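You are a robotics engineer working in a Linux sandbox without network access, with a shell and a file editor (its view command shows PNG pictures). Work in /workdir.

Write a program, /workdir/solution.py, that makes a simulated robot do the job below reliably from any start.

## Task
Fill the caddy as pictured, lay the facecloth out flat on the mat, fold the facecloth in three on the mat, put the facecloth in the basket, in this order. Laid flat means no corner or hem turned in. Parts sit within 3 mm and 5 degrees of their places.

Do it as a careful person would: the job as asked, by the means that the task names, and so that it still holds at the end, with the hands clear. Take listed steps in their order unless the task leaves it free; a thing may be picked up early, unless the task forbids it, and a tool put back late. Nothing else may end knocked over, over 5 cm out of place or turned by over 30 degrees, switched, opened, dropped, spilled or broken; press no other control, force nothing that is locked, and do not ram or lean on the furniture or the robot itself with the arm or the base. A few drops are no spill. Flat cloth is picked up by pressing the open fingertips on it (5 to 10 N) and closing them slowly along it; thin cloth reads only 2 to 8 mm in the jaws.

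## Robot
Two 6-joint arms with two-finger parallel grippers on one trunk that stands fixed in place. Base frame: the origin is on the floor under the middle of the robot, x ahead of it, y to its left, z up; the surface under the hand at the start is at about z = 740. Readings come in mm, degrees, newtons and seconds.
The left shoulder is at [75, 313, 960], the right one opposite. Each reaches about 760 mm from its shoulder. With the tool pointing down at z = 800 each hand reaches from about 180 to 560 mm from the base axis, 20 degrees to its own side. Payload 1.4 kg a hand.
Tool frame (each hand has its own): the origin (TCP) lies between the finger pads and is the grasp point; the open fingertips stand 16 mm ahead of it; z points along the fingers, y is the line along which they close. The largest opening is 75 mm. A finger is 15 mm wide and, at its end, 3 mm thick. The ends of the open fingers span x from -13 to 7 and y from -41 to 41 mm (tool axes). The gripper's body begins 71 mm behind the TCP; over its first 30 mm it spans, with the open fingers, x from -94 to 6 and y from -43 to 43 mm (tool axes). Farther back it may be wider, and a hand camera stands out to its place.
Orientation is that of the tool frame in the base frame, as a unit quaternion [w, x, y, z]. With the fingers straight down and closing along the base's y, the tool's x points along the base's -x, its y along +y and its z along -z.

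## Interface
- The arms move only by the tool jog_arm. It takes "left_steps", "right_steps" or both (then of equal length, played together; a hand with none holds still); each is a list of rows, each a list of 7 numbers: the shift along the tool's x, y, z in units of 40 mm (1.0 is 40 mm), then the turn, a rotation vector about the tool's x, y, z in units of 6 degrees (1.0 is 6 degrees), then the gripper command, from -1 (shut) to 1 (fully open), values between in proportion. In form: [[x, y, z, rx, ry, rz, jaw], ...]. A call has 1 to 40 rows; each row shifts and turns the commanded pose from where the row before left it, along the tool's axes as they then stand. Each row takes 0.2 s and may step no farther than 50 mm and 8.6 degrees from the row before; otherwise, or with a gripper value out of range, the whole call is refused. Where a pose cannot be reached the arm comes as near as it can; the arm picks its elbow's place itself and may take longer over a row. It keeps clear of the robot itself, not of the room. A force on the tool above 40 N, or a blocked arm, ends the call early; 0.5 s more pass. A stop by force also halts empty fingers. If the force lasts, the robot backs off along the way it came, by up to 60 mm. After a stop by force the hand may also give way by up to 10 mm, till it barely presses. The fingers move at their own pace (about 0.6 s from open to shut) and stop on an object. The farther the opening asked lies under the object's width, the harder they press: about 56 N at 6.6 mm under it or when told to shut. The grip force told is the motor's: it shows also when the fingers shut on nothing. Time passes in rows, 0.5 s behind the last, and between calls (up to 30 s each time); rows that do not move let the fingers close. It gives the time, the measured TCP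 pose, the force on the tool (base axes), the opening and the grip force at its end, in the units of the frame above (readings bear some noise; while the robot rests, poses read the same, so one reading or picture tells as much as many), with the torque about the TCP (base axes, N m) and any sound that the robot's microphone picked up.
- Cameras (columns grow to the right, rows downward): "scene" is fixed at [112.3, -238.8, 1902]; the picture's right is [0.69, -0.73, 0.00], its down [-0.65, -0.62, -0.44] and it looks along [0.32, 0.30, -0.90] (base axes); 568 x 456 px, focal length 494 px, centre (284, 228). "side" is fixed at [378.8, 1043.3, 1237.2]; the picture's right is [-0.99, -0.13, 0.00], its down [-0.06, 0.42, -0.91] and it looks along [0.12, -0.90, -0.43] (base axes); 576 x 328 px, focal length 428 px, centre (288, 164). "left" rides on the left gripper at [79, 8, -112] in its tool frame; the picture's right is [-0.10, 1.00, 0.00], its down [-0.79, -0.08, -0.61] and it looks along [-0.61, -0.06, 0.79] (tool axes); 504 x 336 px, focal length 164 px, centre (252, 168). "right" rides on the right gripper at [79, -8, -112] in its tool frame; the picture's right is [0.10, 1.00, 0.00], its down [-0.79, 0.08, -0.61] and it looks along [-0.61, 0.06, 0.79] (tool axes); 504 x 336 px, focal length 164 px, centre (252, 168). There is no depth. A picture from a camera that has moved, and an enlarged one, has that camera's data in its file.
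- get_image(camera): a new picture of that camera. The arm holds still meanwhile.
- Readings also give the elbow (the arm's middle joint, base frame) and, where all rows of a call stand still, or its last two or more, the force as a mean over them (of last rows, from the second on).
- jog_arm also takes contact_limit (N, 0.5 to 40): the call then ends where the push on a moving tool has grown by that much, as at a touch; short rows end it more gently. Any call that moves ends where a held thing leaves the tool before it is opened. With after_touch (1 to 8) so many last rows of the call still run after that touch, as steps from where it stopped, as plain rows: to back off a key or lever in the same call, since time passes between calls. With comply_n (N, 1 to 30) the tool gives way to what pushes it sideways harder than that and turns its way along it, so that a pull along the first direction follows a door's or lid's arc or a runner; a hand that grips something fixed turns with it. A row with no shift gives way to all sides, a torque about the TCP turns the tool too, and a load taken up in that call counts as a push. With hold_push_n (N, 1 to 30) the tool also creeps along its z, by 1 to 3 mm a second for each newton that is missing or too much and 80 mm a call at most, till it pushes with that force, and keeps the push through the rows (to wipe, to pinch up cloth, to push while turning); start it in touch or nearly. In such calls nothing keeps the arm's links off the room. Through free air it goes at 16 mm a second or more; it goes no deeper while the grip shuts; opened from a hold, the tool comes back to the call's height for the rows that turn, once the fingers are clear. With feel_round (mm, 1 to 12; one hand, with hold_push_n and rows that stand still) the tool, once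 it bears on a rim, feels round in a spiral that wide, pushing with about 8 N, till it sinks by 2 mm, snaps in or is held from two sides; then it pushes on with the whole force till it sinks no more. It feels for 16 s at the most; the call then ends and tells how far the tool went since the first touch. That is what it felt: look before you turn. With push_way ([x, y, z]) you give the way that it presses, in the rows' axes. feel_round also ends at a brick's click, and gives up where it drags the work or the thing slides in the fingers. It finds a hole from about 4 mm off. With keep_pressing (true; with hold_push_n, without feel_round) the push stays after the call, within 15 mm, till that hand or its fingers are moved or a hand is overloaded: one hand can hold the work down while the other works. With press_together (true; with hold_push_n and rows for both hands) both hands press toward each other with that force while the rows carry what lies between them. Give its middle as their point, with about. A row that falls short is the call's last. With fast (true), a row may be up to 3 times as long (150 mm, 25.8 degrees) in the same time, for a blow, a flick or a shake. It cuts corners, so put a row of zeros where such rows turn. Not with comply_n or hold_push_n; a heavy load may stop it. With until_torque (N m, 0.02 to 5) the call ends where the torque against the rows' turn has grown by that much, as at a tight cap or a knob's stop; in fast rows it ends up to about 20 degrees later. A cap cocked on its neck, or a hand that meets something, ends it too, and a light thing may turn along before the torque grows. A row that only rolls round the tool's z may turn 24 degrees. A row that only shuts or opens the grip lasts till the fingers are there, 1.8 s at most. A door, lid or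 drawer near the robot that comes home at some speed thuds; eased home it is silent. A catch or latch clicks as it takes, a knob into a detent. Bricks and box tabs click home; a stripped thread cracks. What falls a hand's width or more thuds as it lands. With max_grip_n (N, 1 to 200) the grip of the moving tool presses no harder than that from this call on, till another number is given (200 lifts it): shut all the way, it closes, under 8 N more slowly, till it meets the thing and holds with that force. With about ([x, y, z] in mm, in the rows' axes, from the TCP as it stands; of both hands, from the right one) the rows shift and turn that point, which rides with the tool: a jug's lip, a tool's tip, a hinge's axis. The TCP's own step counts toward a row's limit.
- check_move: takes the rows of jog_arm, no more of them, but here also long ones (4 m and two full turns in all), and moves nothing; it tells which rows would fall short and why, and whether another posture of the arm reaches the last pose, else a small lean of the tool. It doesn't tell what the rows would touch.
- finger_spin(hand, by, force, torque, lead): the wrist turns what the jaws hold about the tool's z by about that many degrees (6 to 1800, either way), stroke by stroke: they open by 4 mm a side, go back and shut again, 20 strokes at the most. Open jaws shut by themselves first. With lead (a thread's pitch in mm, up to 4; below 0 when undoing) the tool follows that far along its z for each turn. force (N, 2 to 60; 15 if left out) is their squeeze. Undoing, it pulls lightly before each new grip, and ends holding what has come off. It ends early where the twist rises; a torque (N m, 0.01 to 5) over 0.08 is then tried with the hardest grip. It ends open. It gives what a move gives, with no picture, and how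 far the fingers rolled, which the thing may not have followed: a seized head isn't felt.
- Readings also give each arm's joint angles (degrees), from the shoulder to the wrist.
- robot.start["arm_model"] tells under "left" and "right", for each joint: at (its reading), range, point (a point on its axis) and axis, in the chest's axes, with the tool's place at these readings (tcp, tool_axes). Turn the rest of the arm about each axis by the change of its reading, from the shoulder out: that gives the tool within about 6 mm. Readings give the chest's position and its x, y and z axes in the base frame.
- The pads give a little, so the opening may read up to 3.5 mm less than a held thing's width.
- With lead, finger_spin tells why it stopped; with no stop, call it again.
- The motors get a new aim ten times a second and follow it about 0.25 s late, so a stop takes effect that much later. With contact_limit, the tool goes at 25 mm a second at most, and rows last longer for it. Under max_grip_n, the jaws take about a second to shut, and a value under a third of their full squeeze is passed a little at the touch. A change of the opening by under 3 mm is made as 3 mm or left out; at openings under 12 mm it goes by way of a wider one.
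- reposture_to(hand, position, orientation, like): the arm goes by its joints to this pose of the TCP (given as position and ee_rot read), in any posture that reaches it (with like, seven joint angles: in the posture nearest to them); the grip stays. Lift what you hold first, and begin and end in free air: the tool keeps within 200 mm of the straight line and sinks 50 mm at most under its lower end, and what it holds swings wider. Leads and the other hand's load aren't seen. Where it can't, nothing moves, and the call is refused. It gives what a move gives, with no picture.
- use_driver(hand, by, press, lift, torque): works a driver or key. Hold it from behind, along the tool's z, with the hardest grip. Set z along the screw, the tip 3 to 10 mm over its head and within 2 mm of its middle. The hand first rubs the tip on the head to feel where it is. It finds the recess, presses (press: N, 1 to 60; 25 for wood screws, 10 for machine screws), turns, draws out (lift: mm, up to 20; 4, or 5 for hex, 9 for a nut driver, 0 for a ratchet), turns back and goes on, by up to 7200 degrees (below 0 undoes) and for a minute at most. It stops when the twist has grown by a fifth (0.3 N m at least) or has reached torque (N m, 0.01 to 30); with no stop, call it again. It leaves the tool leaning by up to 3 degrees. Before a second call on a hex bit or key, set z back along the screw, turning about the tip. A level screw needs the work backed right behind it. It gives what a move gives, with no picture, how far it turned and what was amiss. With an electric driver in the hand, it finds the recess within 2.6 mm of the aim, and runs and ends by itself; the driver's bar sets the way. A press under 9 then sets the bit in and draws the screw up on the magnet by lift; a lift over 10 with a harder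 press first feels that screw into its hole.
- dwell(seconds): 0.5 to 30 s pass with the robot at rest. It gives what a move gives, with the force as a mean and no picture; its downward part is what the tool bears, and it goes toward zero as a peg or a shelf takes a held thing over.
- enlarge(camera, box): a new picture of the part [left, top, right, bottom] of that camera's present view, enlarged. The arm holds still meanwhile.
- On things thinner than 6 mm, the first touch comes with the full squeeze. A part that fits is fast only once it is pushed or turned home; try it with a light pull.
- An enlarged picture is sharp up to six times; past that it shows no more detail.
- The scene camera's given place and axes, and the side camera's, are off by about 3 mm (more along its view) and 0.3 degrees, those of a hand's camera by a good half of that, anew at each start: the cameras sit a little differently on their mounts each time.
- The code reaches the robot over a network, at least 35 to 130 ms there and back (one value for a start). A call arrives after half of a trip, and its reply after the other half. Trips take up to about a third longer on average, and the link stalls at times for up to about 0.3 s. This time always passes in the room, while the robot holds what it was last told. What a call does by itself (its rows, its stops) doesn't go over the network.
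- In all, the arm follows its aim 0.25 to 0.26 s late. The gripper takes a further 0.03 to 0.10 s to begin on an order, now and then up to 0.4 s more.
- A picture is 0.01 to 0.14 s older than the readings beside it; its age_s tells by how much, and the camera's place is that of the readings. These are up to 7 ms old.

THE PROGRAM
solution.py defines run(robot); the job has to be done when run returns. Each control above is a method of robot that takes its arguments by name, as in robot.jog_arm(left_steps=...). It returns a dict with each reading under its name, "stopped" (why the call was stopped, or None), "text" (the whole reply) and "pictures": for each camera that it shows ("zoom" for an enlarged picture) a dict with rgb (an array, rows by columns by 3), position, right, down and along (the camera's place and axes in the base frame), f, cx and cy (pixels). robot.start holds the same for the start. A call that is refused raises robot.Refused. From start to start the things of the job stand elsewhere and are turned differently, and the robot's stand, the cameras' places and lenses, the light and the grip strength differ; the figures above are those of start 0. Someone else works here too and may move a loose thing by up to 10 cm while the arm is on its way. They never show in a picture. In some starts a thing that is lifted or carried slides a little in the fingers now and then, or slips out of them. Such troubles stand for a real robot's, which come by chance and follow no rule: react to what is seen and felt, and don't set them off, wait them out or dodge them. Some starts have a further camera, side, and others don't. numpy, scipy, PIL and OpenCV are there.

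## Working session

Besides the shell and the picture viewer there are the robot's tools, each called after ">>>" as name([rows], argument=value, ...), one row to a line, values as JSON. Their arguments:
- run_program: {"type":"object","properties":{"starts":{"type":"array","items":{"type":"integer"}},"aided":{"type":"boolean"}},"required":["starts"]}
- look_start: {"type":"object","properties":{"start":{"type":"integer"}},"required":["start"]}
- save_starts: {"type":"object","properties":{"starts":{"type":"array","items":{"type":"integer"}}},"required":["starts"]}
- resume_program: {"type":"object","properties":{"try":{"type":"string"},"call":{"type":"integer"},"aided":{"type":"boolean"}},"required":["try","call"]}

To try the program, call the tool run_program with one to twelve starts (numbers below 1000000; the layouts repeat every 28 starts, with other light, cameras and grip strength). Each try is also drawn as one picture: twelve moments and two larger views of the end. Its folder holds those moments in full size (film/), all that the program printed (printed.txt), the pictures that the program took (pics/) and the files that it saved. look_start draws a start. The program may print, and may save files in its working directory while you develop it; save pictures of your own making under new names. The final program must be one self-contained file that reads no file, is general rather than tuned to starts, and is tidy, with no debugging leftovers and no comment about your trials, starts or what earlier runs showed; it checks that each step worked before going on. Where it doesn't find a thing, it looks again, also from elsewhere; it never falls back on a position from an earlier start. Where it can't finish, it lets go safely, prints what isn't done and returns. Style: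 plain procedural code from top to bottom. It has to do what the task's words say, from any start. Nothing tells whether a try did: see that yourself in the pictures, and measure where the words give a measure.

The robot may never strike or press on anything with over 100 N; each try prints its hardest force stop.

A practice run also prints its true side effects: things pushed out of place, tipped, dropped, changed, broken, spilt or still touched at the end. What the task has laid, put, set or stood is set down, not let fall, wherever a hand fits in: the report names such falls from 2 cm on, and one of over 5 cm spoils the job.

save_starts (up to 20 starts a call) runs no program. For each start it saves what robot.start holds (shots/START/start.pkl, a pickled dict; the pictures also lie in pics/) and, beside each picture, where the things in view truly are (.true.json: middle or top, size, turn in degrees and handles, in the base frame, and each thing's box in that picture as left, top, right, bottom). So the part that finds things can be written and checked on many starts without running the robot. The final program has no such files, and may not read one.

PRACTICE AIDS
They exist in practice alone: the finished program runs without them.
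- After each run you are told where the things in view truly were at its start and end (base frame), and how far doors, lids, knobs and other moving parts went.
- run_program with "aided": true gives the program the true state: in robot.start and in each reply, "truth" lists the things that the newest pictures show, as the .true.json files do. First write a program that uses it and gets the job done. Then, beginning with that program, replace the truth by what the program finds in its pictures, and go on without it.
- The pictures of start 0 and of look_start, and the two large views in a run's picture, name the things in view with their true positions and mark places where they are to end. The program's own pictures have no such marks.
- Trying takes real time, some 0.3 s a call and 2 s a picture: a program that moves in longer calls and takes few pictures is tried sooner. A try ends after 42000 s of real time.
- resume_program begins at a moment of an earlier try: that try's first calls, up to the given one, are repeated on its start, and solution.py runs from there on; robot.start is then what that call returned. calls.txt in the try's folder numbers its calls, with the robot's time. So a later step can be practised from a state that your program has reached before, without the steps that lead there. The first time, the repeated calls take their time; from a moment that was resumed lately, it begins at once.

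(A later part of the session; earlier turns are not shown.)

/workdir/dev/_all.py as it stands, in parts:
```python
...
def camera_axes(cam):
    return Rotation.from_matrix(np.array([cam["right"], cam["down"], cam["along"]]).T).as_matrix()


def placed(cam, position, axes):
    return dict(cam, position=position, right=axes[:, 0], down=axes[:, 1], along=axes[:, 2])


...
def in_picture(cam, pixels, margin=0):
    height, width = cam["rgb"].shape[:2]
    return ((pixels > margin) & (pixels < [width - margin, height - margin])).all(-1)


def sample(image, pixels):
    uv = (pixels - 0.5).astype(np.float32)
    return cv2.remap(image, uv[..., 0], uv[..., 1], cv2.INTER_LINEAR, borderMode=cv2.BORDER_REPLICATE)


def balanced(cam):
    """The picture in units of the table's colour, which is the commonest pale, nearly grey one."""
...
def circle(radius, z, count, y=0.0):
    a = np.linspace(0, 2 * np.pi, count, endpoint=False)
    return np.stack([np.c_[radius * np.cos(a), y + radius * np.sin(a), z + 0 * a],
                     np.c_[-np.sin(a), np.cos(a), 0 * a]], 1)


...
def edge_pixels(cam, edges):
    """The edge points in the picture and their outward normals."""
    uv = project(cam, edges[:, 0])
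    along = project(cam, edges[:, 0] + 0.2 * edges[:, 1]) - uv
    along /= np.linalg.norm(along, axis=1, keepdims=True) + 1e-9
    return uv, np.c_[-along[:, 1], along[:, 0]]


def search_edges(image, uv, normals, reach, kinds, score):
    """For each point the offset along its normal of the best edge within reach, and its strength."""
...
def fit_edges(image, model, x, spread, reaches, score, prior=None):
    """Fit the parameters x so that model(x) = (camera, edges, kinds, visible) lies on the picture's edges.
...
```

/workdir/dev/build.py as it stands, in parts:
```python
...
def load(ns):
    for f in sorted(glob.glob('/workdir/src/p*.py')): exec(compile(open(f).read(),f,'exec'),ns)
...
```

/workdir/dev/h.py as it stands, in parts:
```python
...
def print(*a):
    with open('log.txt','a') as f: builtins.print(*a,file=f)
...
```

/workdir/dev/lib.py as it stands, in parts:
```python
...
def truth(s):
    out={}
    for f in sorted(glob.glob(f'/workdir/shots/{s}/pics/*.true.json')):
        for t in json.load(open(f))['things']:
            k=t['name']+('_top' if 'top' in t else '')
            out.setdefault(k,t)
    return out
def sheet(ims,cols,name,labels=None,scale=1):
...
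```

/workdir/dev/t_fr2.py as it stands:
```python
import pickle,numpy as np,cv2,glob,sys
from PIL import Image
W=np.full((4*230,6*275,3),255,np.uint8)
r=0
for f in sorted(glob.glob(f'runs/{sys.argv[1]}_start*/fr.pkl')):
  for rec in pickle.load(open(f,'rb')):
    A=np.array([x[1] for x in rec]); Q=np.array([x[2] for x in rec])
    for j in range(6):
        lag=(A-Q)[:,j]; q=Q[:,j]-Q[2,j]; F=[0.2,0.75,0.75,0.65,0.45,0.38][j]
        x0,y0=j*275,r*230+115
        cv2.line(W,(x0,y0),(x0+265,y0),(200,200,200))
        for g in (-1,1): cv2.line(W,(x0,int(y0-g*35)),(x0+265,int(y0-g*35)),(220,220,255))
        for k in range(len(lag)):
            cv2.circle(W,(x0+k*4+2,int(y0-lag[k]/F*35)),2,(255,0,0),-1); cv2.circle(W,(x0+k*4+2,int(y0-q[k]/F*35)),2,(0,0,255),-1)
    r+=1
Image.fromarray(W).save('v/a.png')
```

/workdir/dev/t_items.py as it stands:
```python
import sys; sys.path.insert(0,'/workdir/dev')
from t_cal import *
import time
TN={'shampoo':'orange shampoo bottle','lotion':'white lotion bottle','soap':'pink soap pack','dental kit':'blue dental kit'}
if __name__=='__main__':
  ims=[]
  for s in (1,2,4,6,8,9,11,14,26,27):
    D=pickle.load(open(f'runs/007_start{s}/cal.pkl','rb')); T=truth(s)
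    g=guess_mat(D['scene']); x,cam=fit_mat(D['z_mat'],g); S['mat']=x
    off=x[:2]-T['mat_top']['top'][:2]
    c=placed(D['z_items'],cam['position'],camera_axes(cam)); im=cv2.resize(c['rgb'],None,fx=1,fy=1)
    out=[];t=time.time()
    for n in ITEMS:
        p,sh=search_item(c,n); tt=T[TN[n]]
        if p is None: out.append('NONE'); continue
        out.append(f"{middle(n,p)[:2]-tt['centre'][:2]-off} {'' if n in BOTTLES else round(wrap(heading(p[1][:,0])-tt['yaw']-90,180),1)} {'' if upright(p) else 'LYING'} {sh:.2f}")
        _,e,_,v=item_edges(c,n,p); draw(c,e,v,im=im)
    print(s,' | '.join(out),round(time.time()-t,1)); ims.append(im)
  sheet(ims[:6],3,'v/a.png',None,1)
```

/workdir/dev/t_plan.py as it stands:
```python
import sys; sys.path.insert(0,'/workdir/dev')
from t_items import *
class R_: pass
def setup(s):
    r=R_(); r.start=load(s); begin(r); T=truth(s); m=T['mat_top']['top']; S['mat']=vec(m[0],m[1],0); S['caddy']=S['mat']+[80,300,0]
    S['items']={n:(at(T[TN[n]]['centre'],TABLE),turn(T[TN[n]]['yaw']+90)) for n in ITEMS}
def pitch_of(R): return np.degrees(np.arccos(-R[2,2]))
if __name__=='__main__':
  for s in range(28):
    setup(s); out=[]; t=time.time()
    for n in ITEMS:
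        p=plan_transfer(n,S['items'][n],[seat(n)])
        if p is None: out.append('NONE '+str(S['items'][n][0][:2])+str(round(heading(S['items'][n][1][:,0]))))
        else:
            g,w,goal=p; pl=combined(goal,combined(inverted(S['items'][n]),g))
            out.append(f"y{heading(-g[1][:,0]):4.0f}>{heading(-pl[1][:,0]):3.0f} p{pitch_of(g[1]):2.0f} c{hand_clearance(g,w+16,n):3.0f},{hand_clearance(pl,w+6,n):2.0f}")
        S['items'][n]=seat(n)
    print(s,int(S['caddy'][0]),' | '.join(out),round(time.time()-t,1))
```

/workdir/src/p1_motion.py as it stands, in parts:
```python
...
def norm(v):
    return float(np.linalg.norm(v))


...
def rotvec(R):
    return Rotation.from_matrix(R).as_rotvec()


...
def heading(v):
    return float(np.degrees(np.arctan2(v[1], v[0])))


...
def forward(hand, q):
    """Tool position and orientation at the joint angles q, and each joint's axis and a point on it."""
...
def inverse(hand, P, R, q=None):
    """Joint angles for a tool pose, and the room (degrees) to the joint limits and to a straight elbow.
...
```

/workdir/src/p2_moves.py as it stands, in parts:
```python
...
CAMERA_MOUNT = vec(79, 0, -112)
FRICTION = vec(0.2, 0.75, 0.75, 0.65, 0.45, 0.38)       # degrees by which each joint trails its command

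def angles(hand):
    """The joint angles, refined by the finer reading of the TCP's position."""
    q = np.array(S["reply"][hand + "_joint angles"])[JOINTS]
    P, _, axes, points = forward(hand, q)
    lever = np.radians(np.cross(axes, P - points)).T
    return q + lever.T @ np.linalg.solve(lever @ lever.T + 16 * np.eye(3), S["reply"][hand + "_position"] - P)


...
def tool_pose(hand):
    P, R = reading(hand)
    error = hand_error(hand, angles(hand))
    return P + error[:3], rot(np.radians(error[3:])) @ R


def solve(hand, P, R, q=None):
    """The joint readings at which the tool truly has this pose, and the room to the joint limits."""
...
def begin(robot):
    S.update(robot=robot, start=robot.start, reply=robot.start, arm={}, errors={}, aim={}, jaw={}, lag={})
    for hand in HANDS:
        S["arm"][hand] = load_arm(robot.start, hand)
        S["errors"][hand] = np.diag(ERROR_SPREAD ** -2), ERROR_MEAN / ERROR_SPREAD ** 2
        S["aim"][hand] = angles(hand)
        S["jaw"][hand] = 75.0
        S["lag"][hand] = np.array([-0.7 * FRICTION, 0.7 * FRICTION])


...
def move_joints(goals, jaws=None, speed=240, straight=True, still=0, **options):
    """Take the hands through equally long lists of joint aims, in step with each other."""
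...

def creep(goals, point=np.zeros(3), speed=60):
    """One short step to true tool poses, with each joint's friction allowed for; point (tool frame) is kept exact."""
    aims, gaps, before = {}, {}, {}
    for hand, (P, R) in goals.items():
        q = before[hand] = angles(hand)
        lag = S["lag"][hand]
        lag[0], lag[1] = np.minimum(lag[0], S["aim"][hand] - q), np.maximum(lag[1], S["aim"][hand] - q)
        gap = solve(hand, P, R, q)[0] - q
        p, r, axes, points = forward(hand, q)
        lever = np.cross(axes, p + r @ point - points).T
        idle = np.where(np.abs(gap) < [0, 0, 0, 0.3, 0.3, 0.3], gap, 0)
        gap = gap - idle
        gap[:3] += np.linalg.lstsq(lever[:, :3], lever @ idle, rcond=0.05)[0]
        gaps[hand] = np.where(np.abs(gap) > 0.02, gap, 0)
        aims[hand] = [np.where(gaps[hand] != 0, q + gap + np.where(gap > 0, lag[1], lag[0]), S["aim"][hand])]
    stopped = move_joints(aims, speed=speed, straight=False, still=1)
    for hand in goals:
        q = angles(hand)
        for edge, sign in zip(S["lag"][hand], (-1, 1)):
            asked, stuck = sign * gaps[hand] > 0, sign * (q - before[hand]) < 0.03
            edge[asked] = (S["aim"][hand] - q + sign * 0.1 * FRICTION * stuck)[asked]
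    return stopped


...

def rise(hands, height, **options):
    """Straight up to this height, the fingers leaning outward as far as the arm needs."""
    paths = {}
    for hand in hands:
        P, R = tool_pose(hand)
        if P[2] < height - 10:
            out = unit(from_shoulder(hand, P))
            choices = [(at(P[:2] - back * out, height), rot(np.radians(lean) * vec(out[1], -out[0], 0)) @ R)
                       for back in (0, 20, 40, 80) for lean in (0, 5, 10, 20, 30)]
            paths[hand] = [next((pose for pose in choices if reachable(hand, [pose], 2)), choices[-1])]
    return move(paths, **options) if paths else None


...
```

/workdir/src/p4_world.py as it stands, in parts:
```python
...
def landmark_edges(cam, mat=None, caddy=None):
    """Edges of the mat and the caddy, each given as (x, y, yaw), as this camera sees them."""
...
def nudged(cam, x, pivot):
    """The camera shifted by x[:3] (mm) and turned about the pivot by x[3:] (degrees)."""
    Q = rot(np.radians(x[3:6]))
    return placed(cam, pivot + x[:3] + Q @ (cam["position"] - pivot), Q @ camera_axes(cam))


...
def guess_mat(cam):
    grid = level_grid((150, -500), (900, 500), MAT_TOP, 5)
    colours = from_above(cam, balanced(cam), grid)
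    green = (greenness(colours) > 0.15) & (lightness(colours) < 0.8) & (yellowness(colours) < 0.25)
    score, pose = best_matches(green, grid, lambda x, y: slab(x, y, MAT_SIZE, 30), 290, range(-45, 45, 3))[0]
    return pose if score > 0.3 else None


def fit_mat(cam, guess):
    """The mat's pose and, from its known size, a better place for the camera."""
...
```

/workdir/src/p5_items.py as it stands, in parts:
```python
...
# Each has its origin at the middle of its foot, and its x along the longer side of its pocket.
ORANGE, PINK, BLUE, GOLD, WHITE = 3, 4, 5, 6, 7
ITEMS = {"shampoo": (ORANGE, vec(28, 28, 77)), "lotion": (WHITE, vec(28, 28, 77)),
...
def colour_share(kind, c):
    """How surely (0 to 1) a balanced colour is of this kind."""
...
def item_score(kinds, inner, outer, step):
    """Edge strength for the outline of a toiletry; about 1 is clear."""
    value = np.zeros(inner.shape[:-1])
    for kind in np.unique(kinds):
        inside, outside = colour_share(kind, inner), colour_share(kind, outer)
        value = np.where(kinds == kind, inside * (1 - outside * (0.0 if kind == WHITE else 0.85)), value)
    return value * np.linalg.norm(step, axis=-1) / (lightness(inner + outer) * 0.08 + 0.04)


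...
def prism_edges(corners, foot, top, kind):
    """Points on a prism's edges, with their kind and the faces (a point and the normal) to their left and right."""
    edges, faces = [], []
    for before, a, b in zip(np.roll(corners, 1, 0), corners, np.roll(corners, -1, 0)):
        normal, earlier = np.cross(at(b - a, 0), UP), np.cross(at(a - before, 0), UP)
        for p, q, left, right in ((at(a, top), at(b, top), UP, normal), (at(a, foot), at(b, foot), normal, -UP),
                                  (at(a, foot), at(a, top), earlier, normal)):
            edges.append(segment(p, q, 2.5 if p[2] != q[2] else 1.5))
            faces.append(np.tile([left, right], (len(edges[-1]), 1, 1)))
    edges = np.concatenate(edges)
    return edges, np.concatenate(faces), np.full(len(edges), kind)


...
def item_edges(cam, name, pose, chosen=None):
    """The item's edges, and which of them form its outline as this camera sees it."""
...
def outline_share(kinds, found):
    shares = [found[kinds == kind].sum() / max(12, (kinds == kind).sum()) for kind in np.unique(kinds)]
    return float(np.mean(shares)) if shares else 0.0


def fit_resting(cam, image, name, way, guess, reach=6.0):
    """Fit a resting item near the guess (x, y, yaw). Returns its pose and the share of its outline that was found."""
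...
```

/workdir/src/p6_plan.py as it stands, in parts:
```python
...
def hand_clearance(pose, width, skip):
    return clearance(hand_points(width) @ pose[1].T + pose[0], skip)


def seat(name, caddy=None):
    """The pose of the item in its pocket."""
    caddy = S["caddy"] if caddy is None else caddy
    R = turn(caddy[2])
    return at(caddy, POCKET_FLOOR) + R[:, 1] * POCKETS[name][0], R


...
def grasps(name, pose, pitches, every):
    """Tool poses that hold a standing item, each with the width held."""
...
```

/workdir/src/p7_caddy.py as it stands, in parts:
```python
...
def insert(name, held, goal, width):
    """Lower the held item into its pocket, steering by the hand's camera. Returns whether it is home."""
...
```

>>> run_program(starts=[1,4])

```text
start 1: the program ran to its end; ended at 103 s after 134 calls; force stops 0; side effects: none; picture: runs/011_start1/film.png
truly, at the start (base frame, mm): orange shampoo bottle middle [573.0, 252.0, 778.0], turned -89.0 degrees; white lotion bottle middle [465.0, 434.0, 778.0], turned -108.0 degrees; pink soap pack middle [481.0, 322.0, 764.0], turned 171.0 degrees; blue dental kit middle [452.0, 212.0, 782.0], turned -121.0 degrees; facecloth middle [457.0, -395.0, 761.0], its own corners [[470.0, -399.0, 743.0], [448.0, -491.0, 743.0], [401.0, -517.0, 746.0], [426.0, -268.0, 743.0]], 29% lying open; mat top [570.0, -40.0, 744.0], turned -90.0 degrees; basket top [688.0, -441.0, 744.0], turned -89.0 degrees
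truly, at the end (base frame, mm): orange shampoo bottle middle [573.0, 252.0, 778.0], turned -89.0 degrees; white lotion bottle middle [465.0, 434.0, 778.0], turned -108.0 degrees; pink soap pack middle [481.0, 322.0, 764.0], turned 171.0 degrees; blue dental kit middle [452.0, 212.0, 782.0], turned -121.0 degrees; facecloth middle [457.0, -395.0, 761.0], its own corners [[470.0, -399.0, 743.0], [448.0, -491.0, 743.0], [401.0, -517.0, 746.0], [426.0, -268.0, 743.0]], 29% lying open; mat top [570.0, -40.0, 744.0], turned -90.0 degrees; basket top [688.0, -441.0, 744.0], turned -89.0 degrees; onyx caddy middle [650.0, 260.0, 754.0], turned -90.0 degrees; caddy leaflet middle [916.0, 261.0, 873.0], turned -89.0 degrees

start 4: the program ran to its end; ended at 105 s after 134 calls; force stops 0; side effects: none; picture: runs/011_start4/film.png
truly, at the start (base frame, mm): orange shampoo bottle middle [414.0, 233.0, 778.0], turned -97.0 degrees; white lotion bottle middle [334.0, 325.0, 778.0], turned 19.0 degrees; pink soap pack middle [267.0, 381.0, 764.0], turned -25.0 degrees; blue dental kit middle [404.0, 354.0, 782.0], turned -105.0 degrees; facecloth middle [358.0, -360.0, 766.0], its own corners [[361.0, -352.0, 742.0], [385.0, -454.0, 747.0], [410.0, -402.0, 797.0], [290.0, -248.0, 743.0]], 23% lying open; mat top [420.0, 10.0, 744.0], turned -90.0 degrees; basket top [538.0, -372.0, 744.0], turned -81.0 degrees; onyx caddy middle [500.0, 310.0, 754.0], turned -90.0 degrees
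truly, at the end (base frame, mm): orange shampoo bottle middle [414.0, 233.0, 778.0], turned -97.0 degrees; white lotion bottle middle [334.0, 325.0, 778.0], turned 19.0 degrees; pink soap pack middle [267.0, 381.0, 764.0], turned -25.0 degrees; blue dental kit middle [404.0, 354.0, 782.0], turned -105.0 degrees; facecloth middle [358.0, -360.0, 766.0], its own corners [[361.0, -352.0, 742.0], [385.0, -454.0, 747.0], [410.0, -402.0, 797.0], [290.0, -248.0, 743.0]], 23% lying open; mat top [420.0, 10.0, 744.0], turned -90.0 degrees; basket top [538.0, -372.0, 744.0], turned -81.0 degrees; caddy leaflet middle [782.0, 310.0, 873.0], turned -87.0 degrees; onyx caddy middle [500.0, 310.0, 754.0], turned -90.0 degrees
```

```bash
cd /workdir; python3 dev/t_fr2.py 011
```

```text
(no output)
```

View /workdir/v/a.png

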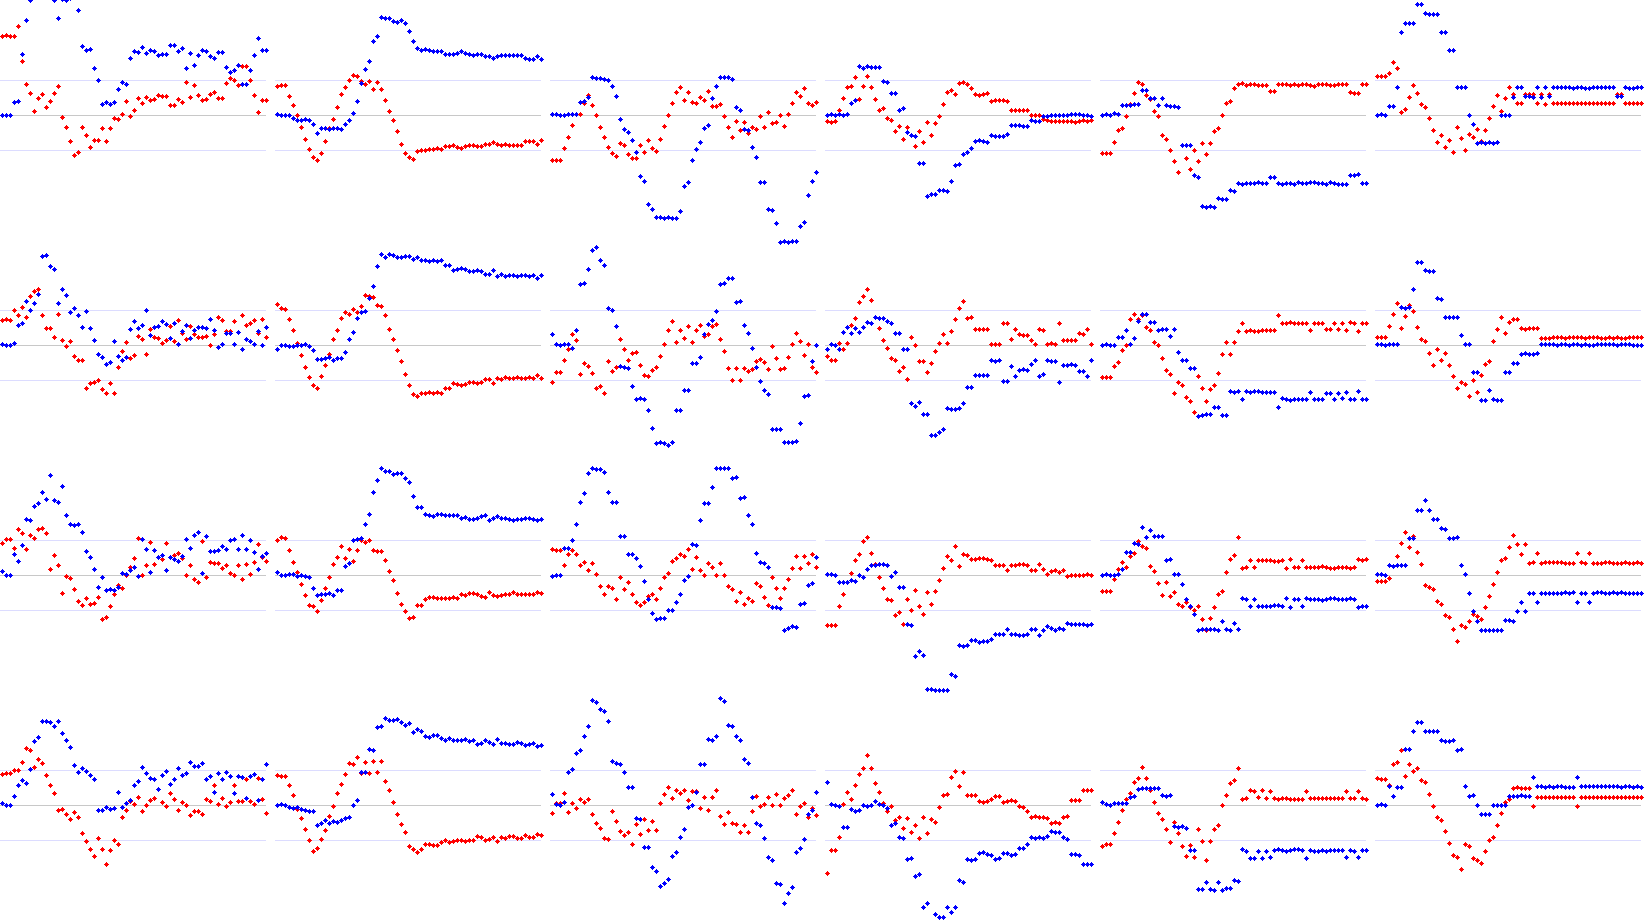

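```bash
cd /workdir; python3 - <<'E'
import pickle,numpy as np
np.set_printoptions(precision=2,suppress=True,linewidth=200)
for rec in pickle.load(open('runs/011_start4/fr.pkl','rb'))[:2]:
    A=np.array([x[1] for x in rec]); Q=np.array([x[2] for x in rec]); T=np.array([x[0] for x in rec])
    for k in list(range(14,29))+list(range(47,58)):
        print(k,round(T[k]-T[k-1],2),Q[k]-Q[k-1],(A-Q)[k],rec[k][3])
    print()
E
```

```text
14 0.8 [-0.01 -0.03 -0.43 -0.01  0.01 -0.1 ] [ 0.06  0.22 -0.24 -0.25 -0.11 -0.16] [0.3, 0.5, 0.7]
15 0.7 [ 0.1   0.1  -0.21 -0.01  0.   -0.  ] [-0.11  0.37 -0.28 -0.46 -0.26 -0.29] [-3.2, -0.9, -0.3]
16 0.8 [-0.17  0.    0.   -0.2  -0.31 -0.1 ] [-0.01  0.61 -0.54 -0.48 -0.1  -0.32] [-2.8, 0.0, 0.7]
17 0.8 [-0.05  0.52 -0.73  0.06  0.02 -0.01] [-0.02  0.35 -0.05 -0.76 -0.27 -0.44] [-3.0, -0.9, -0.4]
18 0.7 [-0.    0.06  0.   -0.27 -0.2  -0.1 ] [-0.08  0.54 -0.31 -0.7  -0.22 -0.47] [-3.2, -1.3, 0.7]
19 0.8 [ 0.    0.5  -0.39  0.01 -0.    0.  ] [-0.15  0.29 -0.17 -0.93 -0.37 -0.59] [-3.7, -0.1, 0.0]
20 0.8 [-0.04  0.    0.01 -0.7  -0.13  0.01] [-0.17  0.53 -0.43 -0.45 -0.4  -0.73] [-1.3, -0.9, 0.8]
21 0.7 [-0.11  0.04 -0.08 -0.01 -0.2  -0.3 ] [-0.14  0.74 -0.59 -0.66 -0.35 -0.55] [-1.2, -0.6, 0.0]
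22 0.8 [-0.03  0.3  -0.19 -0.59 -0.08 -0.1 ] [-0.17  0.7  -0.65 -0.28 -0.42 -0.57] [0.0, 0.5, 0.7]
23 0.8 [-0.07  0.21 -0.31  0.09 -0.11 -0.2 ] [-0.16  0.74 -0.6  -0.59 -0.45 -0.5 ] [-3.0, -0.2, 0.7]
24 0.8 [-0.1   0.46 -0.39 -0.07 -0.2  -0.2 ] [-0.13  0.52 -0.46 -0.74 -0.41 -0.43] [-3.5, -0.1, 0.0]
25 0.7 [ 0.06  0.26 -0.29 -0.63  0.02 -0.11] [-0.25  0.51 -0.41 -0.32 -0.57 -0.45] [0.3, 0.2, 0.9]
26 0.8 [-0.07  0.25 -0.13  0.   -0.01 -0.1 ] [-0.25  0.51 -0.53 -0.54 -0.71 -0.48] [-3.6, -0.5, -1.1]
27 0.7 [ 0.   -0.06  0.01 -0.02 -0.   -0.  ] [-0.18  0.32 -0.29 -0.31 -0.56 -0.36] [-1.4, -0.3, 0.6]
28 0.8 [-0.   -0.    0.01  0.01  0.    0.  ] [-0.11  0.07 -0.05 -0.1  -0.41 -0.23] [1.8, -0.9, -0.2]
47 0.7 [-0.06  0.02 -0.45  0.   -0.12  0.01] [ 0.05 -0.45 -0.37  0.18  0.2   0.13] [-1.2, 0.6, -1.8]
48 0.8 [ 0.08 -0.05  0.02 -0.01  0.11 -0.  ] [-0.03 -0.39 -0.64  0.19  0.09  0.13] [-0.8, -0.5, -1.3]
49 0.7 [ 0.02  0.01 -0.39  0.   -0.01  0.  ] [-0.04 -0.4  -0.5   0.19  0.1   0.13] [1.9, 0.2, -1.1]
50 0.8 [-0.24  0.02 -0.18  0.01 -0.08 -0.1 ] [ 0.19 -0.42 -0.57  0.18  0.19  0.23] [-2.5, 0.7, 0.5]
51 0.8 [ 0.21  0.04 -0.64  0.1   0.1   0.1 ] [-0.02 -0.46 -0.18  0.08  0.09  0.13] [-2.4, -0.5, -0.6]
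52 0.8 [-0.09  0.03 -0.19 -0.01 -0.01  0.  ] [ 0.07 -0.49 -0.24  0.08  0.1   0.13] [-1.7, 0.4, -0.9]
53 0.7 [ 0.   -0.1  -0.01 -0.11 -0.   -0.1 ] [ 0.07 -0.38 -0.48  0.19  0.1   0.23] [0.5, 0.0, -0.3]
54 0.8 [ 0.    0.05 -0.08  0.09 -0.    0.1 ] [ 0.06 -0.43 -0.65  0.11  0.1   0.13] [-1.1, -0.5, -0.2]
55 0.8 [ 0.03  0.04 -0.85  0.09 -0.01  0.  ] [ 0.04 -0.47 -0.04  0.01  0.11  0.13] [-2.0, 0.0, -2.0]
56 0.7 [-0.02 -0.03 -0.   -0.05  0.01 -0.  ] [ 0.06 -0.43 -0.29  0.07  0.1   0.13] [-0.9, -0.6, -1.0]
57 0.8 [ 0.05 -0.02 -0.03 -0.02  0.02 -0.01] [ 0.01 -0.42 -0.51  0.09  0.08  0.13] [0.5, 0.8, -0.3]

14 0.7 [ 0.03  0.05 -0.23 -0.   -0.01  0.  ] [-0.03 -0.04 -0.74  0.03 -0.11 -0.01] [-1.1, 1.5, -0.5]
15 0.8 [-0.07 -0.04 -0.84 -0.07 -0.08 -0.01] [-0.03  0.25 -0.15 -0.12 -0.18 -0.14] [4.2, 0.3, 0.0]
16 0.8 [-0.04  0.05 -0.04 -0.32 -0.02 -0.1 ] [-0.05  0.45 -0.36 -0.02 -0.32 -0.17] [2.5, 0.7, -0.5]
17 0.8 [-0.04  0.04 -0.04  0.05  0.01 -0.  ] [-0.08  0.65 -0.57 -0.28 -0.48 -0.29] [-3.0, 0.4, 0.4]
18 0.7 [-0.11  0.02 -0.16 -0.27 -0.4  -0.  ] [-0.04  0.89 -0.66 -0.23 -0.23 -0.42] [-2.0, -0.1, 0.4]
19 0.8 [-0.04  0.27 -0.32 -0.01 -0.02  0.  ] [-0.07  0.87 -0.59 -0.44 -0.36 -0.55] [-4.4, -1.0, 0.3]
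20 0.7 [ 0.02  0.11  0.01 -0.4   0.02 -0.11] [-0.16  1.01 -0.85 -0.26 -0.53 -0.57] [-6.6, -0.8, -0.4]
21 0.8 [-0.02  0.58 -0.68  0.03 -0.02  0.01] [-0.21  0.68 -0.42 -0.5  -0.66 -0.7 ] [-5.4, -1.4, -0.1]
22 0.8 [-0.02  0.01 -0.03 -0.33 -0.29 -0.4 ] [-0.26  0.91 -0.64 -0.39 -0.52 -0.43] [-6.0, -1.7, 0.1]
23 0.7 [-0.03  0.49 -0.58  0.02  0.01 -0.1 ] [-0.3   0.68 -0.31 -0.63 -0.67 -0.45] [-9.0, 0.1, 0.0]
24 0.8 [-0.17 -0.02 -0.01 -0.61 -0.51  0.  ] [-0.19  0.94 -0.55 -0.24 -0.31 -0.58] [-2.0, -0.1, -0.9]
25 0.8 [-0.    0.5  -0.43  0.07  0.   -0.1 ] [-0.25  0.7  -0.36 -0.53 -0.47 -0.61] [-8.2, -1.1, -0.5]
26 0.8 [ 0.02  0.   -0.07 -0.47  0.09 -0.1 ] [-0.34  0.94 -0.55 -0.27 -0.71 -0.63] [-2.4, -0.2, 0.0]
27 0.7 [-0.01  0.18 -0.33  0.28 -0.1  -0.  ] [-0.26  0.51  0.04 -0.33 -0.46 -0.51] [-5.8, -0.7, -0.2]
28 0.8 [ 0.01 -0.05  0.06 -0.06 -0.    0.  ] [-0.2   0.31  0.23 -0.05 -0.31 -0.38] [0.3, 0.3, 0.2]
47 0.8 [ 0.06  0.03 -0.07  0.02  0.01 -0.  ] [-0.06 -0.79 -0.6   0.07  0.08  0.08] [-0.9, 0.1, -0.8]
48 0.8 [-0.02 -0.04 -0.41  0.1   0.01 -0.  ] [-0.04 -0.75 -0.44 -0.03  0.07  0.08] [-2.4, -0.7, -0.5]
49 0.7 [ 0.    0.01 -0.09  0.   -0.    0.  ] [-0.04 -0.76 -0.59 -0.04  0.07  0.08] [-0.9, 0.1, -0.6]
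50 0.8 [ 0.02 -0.08 -0.71  0.08 -0.    0.1 ] [-0.06 -0.68 -0.13 -0.12  0.08 -0.02] [4.5, 0.4, -1.2]
51 1.0 [-0.09  0.02 -0.57  0.12 -0.1  -0.1 ] [ 0.03 -0.7   0.19 -0.23  0.18  0.08] [5.4, 0.4, -0.7]
52 0.7 [ 0.02  0.06 -0.03 -0.01  0.1   0.  ] [ 0.02 -0.76 -0.03 -0.22  0.08  0.08] [-0.1, 0.2, -1.3]
53 0.8 [-0.09 -0.03 -0.29  0.02 -0.    0.  ] [ 0.11 -0.73  0.01 -0.24  0.09  0.08] [3.1, 0.5, -0.4]
54 0.9 [ 0.11 -0.04 -0.39 -0.01 -0.    0.  ] [ 0.   -0.69  0.15 -0.23  0.09  0.08] [6.7, 0.5, 0.0]
55 0.7 [-0.03  0.09 -0.08  0.02  0.01 -0.  ] [ 0.03 -0.78 -0.02 -0.25  0.08  0.08] [-0.3, -0.5, -0.3]
56 0.9 [ 0.04 -0.08 -0.49  0.1  -0.01  0.  ] [-0.01 -0.7   0.22 -0.35  0.09  0.08] [5.6, -0.2, -0.5]
57 0.8 [-0.02  0.01 -0.02 -0.03  0.01 -0.  ] [ 0.02 -0.71 -0.01 -0.33  0.08  0.08] [2.4, 0.5, -0.3]
```

```bash
cd /workdir
python3 - <<'E'
f='src/p2_moves.py'; s=open(f).read()
old=s[s.index("def creep("):s.index("def rise(")]
new='''def creep(goals, point=np.zeros(3), insist=False, speed=60):
    """One short step to true tool poses, each joint led by its friction; point (tool frame) is kept exact.

    With insist, a joint that has stuck short of its goal is led farther than before.
    """
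    aims = {}
    for hand, (P, R) in goals.items():
        q, aim = angles(hand), S["aim"][hand]
        gap = np.clip(solve(hand, P, R, q)[0] - q, -15, 15)
        p, r, axes, points = forward(hand, q)
        lever = np.cross(axes, p + r @ point - points).T
        idle = np.where(np.abs(gap) < [0, 0, 0, 0.4, 0.4, 0.4], gap, 0)
        gap = gap - idle
        gap[:3] += np.linalg.lstsq(lever[:, :3], lever @ idle, rcond=0.05)[0]
        way = np.sign(gap) * (np.abs(gap) > [0.05, 0.08, 0.12, 0, 0, 0])
        lead = np.abs(gap) + 0.7 * FRICTION
        if insist:
            lead = np.maximum(lead, way * (aim - q) + np.minimum(np.abs(gap), 0.4 * FRICTION))
        aims[hand] = [np.where(way != 0, q + way * lead, aim)]
    return move_joints(aims, speed=speed, straight=False)


def settle(goals, tolerance=1.5, tries=4, point=np.zeros(3)):
    """Creep until every hand is at its goal. Returns whether they all are."""
    for attempt in range(tries + 1):
        off = {}
        for hand, (P, R) in goals.items():
            p, r = tool_pose(hand)
            if norm(P + R @ point - p - r @ point) > tolerance or np.degrees(norm(rotvec(R @ r.T))) > 1.2:
                off[hand] = P, R
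        if not off or attempt == tries or creep(off, point, insist=attempt > 0):
            return not off


'''
s=s.replace(old,new)
s=s.replace(", jaw={}, lag={})",", jaw={})").replace('        S["lag"][hand] = np.array([-0.7 * FRICTION, 0.7 * FRICTION])\n','')
s=s.replace("FRICTION = vec(0.2, 0.75, 0.75, 0.65, 0.45, 0.38)","FRICTION = vec(0.22, 0.85, 0.6, 0.65, 0.55, 0.55)")
open(f,'w').write(s)

f='src/p5_items.py'; s=open(f).read()
s=s.replace("ORANGE, PINK, BLUE, GOLD, WHITE = 3, 4, 5, 6, 7","ORANGE, PINK, BLUE, GOLD, WHITE, LABEL = 3, 4, 5, 6, 7, 8")
s=s.replace("""        inside, outside = colour_share(kind, inner), colour_share(kind, outer)
        value = np.where(kinds == kind, inside * (1 - outside * (0.0 if kind == WHITE else 0.85)), value)
""","""        colour = ORANGE if kind == LABEL else kind
        inside = colour_share(colour, inner) * (1 - colour_share(colour, outer) * (0.0 if kind == WHITE else 0.85))
        value = np.where(kinds == kind, np.maximum(inside, colour_share(WHITE, inner) * (kind == LABEL)), value)
""")
s=s.replace("    return edges, np.concatenate(faces), np.full(len(edges), kind)","    return edges, np.concatenate(faces), np.where((kind == ORANGE) & (np.abs(edges[:, 0, 2] - 28) < 16), LABEL, kind)")
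s=s.replace("""    shares = [found[kinds == kind].sum() / max(12, (kinds == kind).sum()) for kind in np.unique(kinds)]
    return float(np.mean(shares)) if shares else 0.0
""","""    \"\"\"How much of the outline was found; a bottle's cap and body count equally.\"\"\"
    shares = [found[part].sum() / max(12, part.sum()) for part in (kinds == GOLD, kinds != GOLD) if part.any()]
    return float(np.mean(shares)) if shares else 0.0
""")
open(f,'w').write(s)
E
python3 dev/t_items.py; python3 - <<'E'
import sys; sys.path.insert(0,'/workdir/dev')
from t_plan import *
setup(0); S['items']={'shampoo':seat('shampoo')}
for p in (12,32):
    print([(round(heading(-g[1][:,0])),round(hand_clearance(g,32,'lotion'),1)) for g,w in grasps('lotion',seat('lotion'),[p],0)][4:13])
E
grep -n "dental\|BLOCK\|inserted" runs/009_start7/log.txt | cut -c1-200; tail -12 runs/009_start7/log.txt | cut -c1-200
```

```text
1 [-1.1  0.5]   0.58 | [-1.3  0.4]   0.92 | [-1.1  0.5] -1.4  0.84 | [-1.2  0.5] 0.6  0.99 1.3
2 [0.3 0.9]   0.60 | [-0.   1.1]   0.83 | [-0.2  2. ] -0.7  0.98 | [-0.4  1.3] -1.4  0.99 0.6
4 [1.4 0.9]   0.47 | [1.5 1.2]   0.85 | [0.5 2.1] -0.5  0.95 | [1.1 1.1] -2.9  0.95 1.0
6 [0.6 1. ]   0.59 | [0.8 0.9]   0.96 | [0.  1.9] -0.1  0.93 | [-0.6  1.5] -1.6  1.00 0.5
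8 NONE | [0.7 1.1]   0.92 | [0.7 0.7] 0.4  0.84 | [1.3 3.6] -0.3  0.45 0.5
9 [-2.3 -0. ]   0.61 | [-0.8  0.1]   0.69 | [-1.   0.7] 0.5  0.99 | [-0.7 -0.3] 0.4  0.90 0.5
11 [-1.4  0.9]   0.66 | [-2.1 -0.1]   0.92 | [-2.2  1. ] 1.2  0.92 | [-1.5 -0.4] 0.2  0.76 0.6
14 [0.4 2.4]   0.58 | [-0.7  1. ]   0.94 | [-1.  1.] -0.6  0.77 | [-0.2  1. ] 0.1  0.88 0.5
26 [-0.8  0.7]   0.56 | [-0.3  0.4]   0.93 | [-1.3  0.1] 1.2  0.93 | [-0.2  0.6] -0.1  0.97 1.4
27 [0.2 2.4]   0.72 | [-1.6 -0.1]   0.76 | [-1.3  0.7] 0.4  0.81 | [-1.5  0.2] 0.1  0.78 0.5
[(-60, 6.9), (-45, 0.3), (-30, -2.2), (-15, 0.3), (0, 2.6), (15, 1.1), (30, -2.5), (45, -4.5), (60, 1.7)]
[(-60, -3.2), (-45, -6.3), (-30, -4.5), (-15, -0.1), (0, 2.7), (15, 2.1), (30, 1.4), (45, 3.4), (60, 7.5)]
1:[516.   56.5   0. ] [596.3 357.3   0.1] {'shampoo': array([460.7, 442.7, 740. ]), 'lotion': array([529.4, 372.6, 740. ]), 'soap': array([465.5, 342.6, 740. ]), 'dental kit': array([401.3, 299.5, 740
23:BLOCKED
37:BLOCKED
40:shampoo inserted False
64:lotion inserted True
72:soap inserted False
73:sight dental kit ([401.51, 299.72, 740.0], array([ 0. ,  0. , 25.5])) 0.77 
78:held dental kit ([597.11, 297.14, 772.98], array([1. , 2. , 0.7])) 0.46 [0.89, 0.43, 1.14, 0.22, 1.28, 1.92]
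80:dental kit inserted False
held soap ([596.85, 343.04, 781.57], array([   2. ,    0.7, -178.4])) 0.65 [0.67, 0.21, 0.35, 0.26, 1.32, 0.27]
caddy fit [0.07, -1.23, -0.34, 0.07, 0.0, -0.03] 15 126
soap inserted False
sight dental kit ([401.51, 299.72, 740.0], array([ 0. ,  0. , 25.5])) 0.77 
at grasp left 150.9 P [397.6 297.2 805.2] lag [0.11, 0.31, 0.16, 0.6, 0.51, -0.17] F [-0.9, -0.4, 1.0] w 35.6 0.1 
gripped left 152.5 P [397.4 297.7 805.2] lag [0.08, 0.24, 0.29, 0.4, 0.32, -0.07] F [-1.08, 0.36, 1.29] w 19.1 19.3 
carry 45 None
over left 154.9 P [590.6 295.5 855.3] lag [-0.3, 1.59, -1.96, 0.98, -0.58, -0.59] F [1.7, -0.4, -0.7] w 19.1 19.5 
held dental kit ([597.11, 297.14, 772.98], array([1. , 2. , 0.7])) 0.46 [0.89, 0.43, 1.14, 0.22, 1.28, 1.92]
caddy fit [-0.6, 0.68, -0.14, 0.0, 0.0, 0.04] 18 65
dental kit inserted False
end 159.4 473.88912534713745
```

```bash
cd /workdir; python3 - <<'E'
import sys; sys.path.insert(0,'/workdir/dev')
from t_items import *
np.set_printoptions(precision=2)
for s,n in ((8,'shampoo'),(1,'shampoo'),(8,'dental kit')):
    D=pickle.load(open(f'runs/007_start{s}/cal.pkl','rb')); T=truth(s)
    g=guess_mat(D['scene']); x,cam=fit_mat(D['z_mat'],g); S['mat']=x
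    off=x[:2]-T['mat_top']['top'][:2]
    c=placed(D['z_items'],cam['position'],camera_axes(cam)); img=balanced(c)
    p,sh=fit_resting(c,img,n,0,np.r_[T[TN[n]]['centre'][:2]+off+[0.5,1],T[TN[n]]['yaw']+90]); print(s,n,p[0],sh)
    _,e,k,v=item_edges(c,n,p); uv,nr=edge_pixels(c,e); o,st=search_edges(img,uv[v],nr[v],2,k[v],item_score)
    for kk in np.unique(k[v]):
        m=k[v]==kk; print(kk,m.sum(),o[m][::6],st[m][::6])
ims=[]
for f in ('runs/009_start7/s12_held','runs/009_start7/s14_held','runs/009_start4/s10_held'):
    d=pickle.load(open(f+'.pkl','rb')); c=d['cam']; img=balanced(c)
    _,e,k,v=landmark_edges(c,caddy=d['caddy']); uv,nr=edge_pixels(c,e); v&=in_picture(c,uv,5)
    o,st=search_edges(img,uv[v],nr[v],6,k[v],landmark_score)
    im=cv2.resize(np.clip(img*170,0,255).astype(np.uint8),None,fx=1.1,fy=1.1)
    for p,s_ in zip((uv[v]+nr[v]*o[:,None])*1.1,st): cv2.circle(im,(int(p[0]),int(p[1])),2,(0,255,0) if s_>0.5 else (255,0,0),-1)
    ims.append(im)
    for kk in (1,2):
        m=k[v]==kk; print(kk,'in',np.median(sample(img,(uv[v][m]-6*nr[v][m])[None])[0],0),'out',np.median(sample(img,(uv[v][m]+6*nr[v][m])[None])[0],0))
sheet(ims,3,'v/a.png')
E
```

```text
8 shampoo [328.19 213.22 740.  ] 0.6052631578947368
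3 34 [ 0.04 -0.06  0.42 -0.79  0.22  0.7 ] [6.34 3.9  3.55 3.19 2.87 3.79]
6 38 [ 1.12 -2.   -2.   -2.   -2.    0.11  0.59] [4.28 0.   0.   0.   0.   0.53 4.09]
1 shampoo [576.97 255.54 740.  ] 0.592948717948718
3 54 [-0.05 -2.   -0.62 -1.7  -1.29 -1.23 -1.23 -1.34 -2.  ] [0.3  0.   0.43 1.68 2.13 1.5  1.55 0.5  0.  ]
6 48 [ 0.25  0.08 -0.2  -0.21  0.08 -0.12 -0.72 -0.16] [6.24 8.37 7.85 8.   6.82 2.52 1.71 5.96]
8 24 [-0.32 -2.16 -1.65 -2.18] [2.   2.3  2.19 3.08]
8 dental kit [431.4 338.5 740. ] 0.5172413793103449
5 58 [ 0.19 -0.18  0.12  0.08 -0.05 -1.36 -1.92 -2.05 -2.   -2.  ] [1.92 1.76 1.89 2.51 2.29 1.65 3.54 3.3  0.   0.  ]
1 in [0.56 0.51 0.42] out [0.59 0.54 0.45]
2 in [0.47 0.35 0.32] out [0.54 0.43 0.37]
1 in [0.49 0.49 0.39] out [0.52 0.5  0.44]
2 in [0.34 0.29 0.3 ] out [0.46 0.36 0.33]
1 in [0.71 0.72 0.6 ] out [0.66 0.67 0.66]
2 in [0.23 0.28 0.21] out [0.6  0.6  0.53]
```

View /workdir/v/a.png

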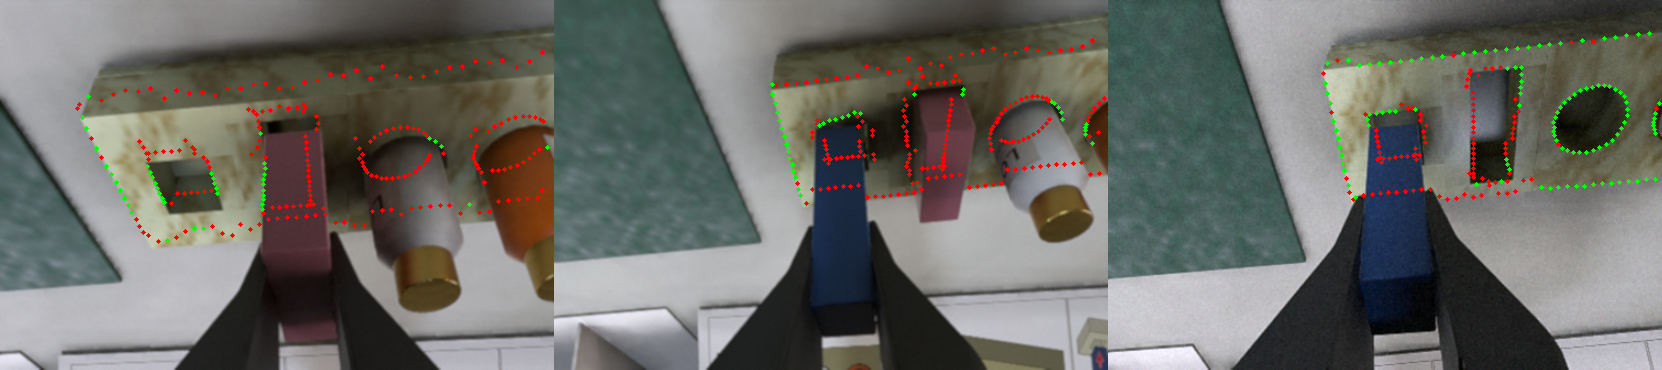

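```bash
cd /workdir; grep -n "caddy fit\|^sight\|^cal\|^foot\|held change" runs/009_start7/log.txt | cut -c1-160; python3 - <<'E'
import sys; sys.path.insert(0,'/workdir/dev')
from t_items import *
np.set_printoptions(precision=2)
for f in sorted(glob.glob('runs/009_start7/s*held.pkl')):
    d=pickle.load(open(f,'rb')); c=d['cam']; img=balanced(c); pv=at(d['caddy'],CADDY_TOP)
    x,k,fo,_=fit_edges(img,lambda x:landmark_edges(nudged(c,x,pv),caddy=d['caddy']),np.zeros(6),[5,5,3,.5,.5,1],[30,20,12,6,3,3],landmark_score)
    T=d['tool']; print(f[-12:],x,fo.sum(),len(fo),T[1].T@(c['position']-T[0]),c['age_s'])
E
```

```text
2:cal True
3:sight shampoo ([462.29, 444.84, 740.0], array([0. , 0. , 4.3])) 0.58 
9:caddy fit [0.24, 1.67, -0.46, 0.08, -0.02, 0.32] 42 170
10:held change [-3.   2.   0.4] [-0.7 -0.3 -0.5]
11:foot [ 1.7  2.6 11.4]
13:caddy fit [0.0, 1.93, -1.18, 0.18, 0.0, 0.3] 41 165
14:held change [-0.3  0.4  0.4] [-0.6 -0.2 -0.1]
15:foot [0.2 0.1 7.4]
25:caddy fit [-2.06, -0.73, -2.72, 0.2, 0.08, -0.1] 127 150
27:caddy fit [-1.89, -2.13, -3.34, 0.12, 0.04, -0.19] 135 153
28:held change [ 4.1 -3.1  0.9] [0.2 0.6 0.1]
29:foot [-0.  -2.6 -0.5]
41:sight lotion ([533.35, 373.09, 740.0], array([ 0. ,  0. , -1.1])) 0.63 
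47:caddy fit [-0.33, -1.61, -1.59, -0.05, 0.01, -0.19] 40 169
48:held change [ 0.9  0.4 -2.8] [-0.  -0.2  0.9]
49:foot [-0.6 -1.9 14. ]
51:caddy fit [-2.41, 0.13, -3.49, 0.15, 0.03, 0.11] 130 172
52:held change [1.2 2.7 1.8] [-0.4  0.6  0.1]
53:foot [-1.4  0.8  6.7]
65:sight soap ([466.32, 343.26, 740.0], array([  0. ,   0. , 102.9])) 0.97 
71:caddy fit [0.07, -1.23, -0.34, 0.07, 0.0, -0.03] 15 126
73:sight dental kit ([401.51, 299.72, 740.0], array([ 0. ,  0. , 25.5])) 0.77 
79:caddy fit [-0.6, 0.68, -0.14, 0.0, 0.0, 0.04] 18 65
s02_held.pkl [-2.72  0.17 -3.87 -0.07  0.05  0.04] 152 212 [  82.85    8.59 -113.51] 0.127
s03_held.pkl [-3.    0.45 -4.67  0.01  0.17 -0.06] 137 210 [  82.54    8.34 -113.78] 0.107
s04_held.pkl [-1.99 -0.77 -3.09  0.1   0.07 -0.09] 129 205 [  82.69    8.55 -113.88] 0.101
s05_held.pkl [-1.95 -2.16 -3.6  -0.06  0.07 -0.25] 146 206 [  82.77    8.81 -113.68] 0.111
s06_held.pkl [-2.13 -1.86 -2.9   0.04  0.08 -0.02] 123 205 [  82.61    8.64 -113.45] 0.118
s07_held.pkl [-2.53 -1.31 -4.69 -0.1   0.11 -0.02] 155 211 [  82.63    8.83 -113.96] 0.115
s09_held.pkl [-2.41  0.03 -4.45 -0.05  0.02  0.02] 149 254 [  82.25    8.96 -113.49] 0.113
s10_held.pkl [-2.27  0.22 -3.83 -0.05 -0.02  0.07] 142 254 [  82.74    8.69 -113.55] 0.127
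s12_held.pkl [-2.98 -2.94 -4.54 -0.04  0.24 -0.01] 117 247 [  81.95    9.   -113.47] 0.122
s14_held.pkl [-1.52 -0.36 -4.76  0.03  0.18 -0.01] 73 223 [  82.97    8.64 -113.44] 0.127
```

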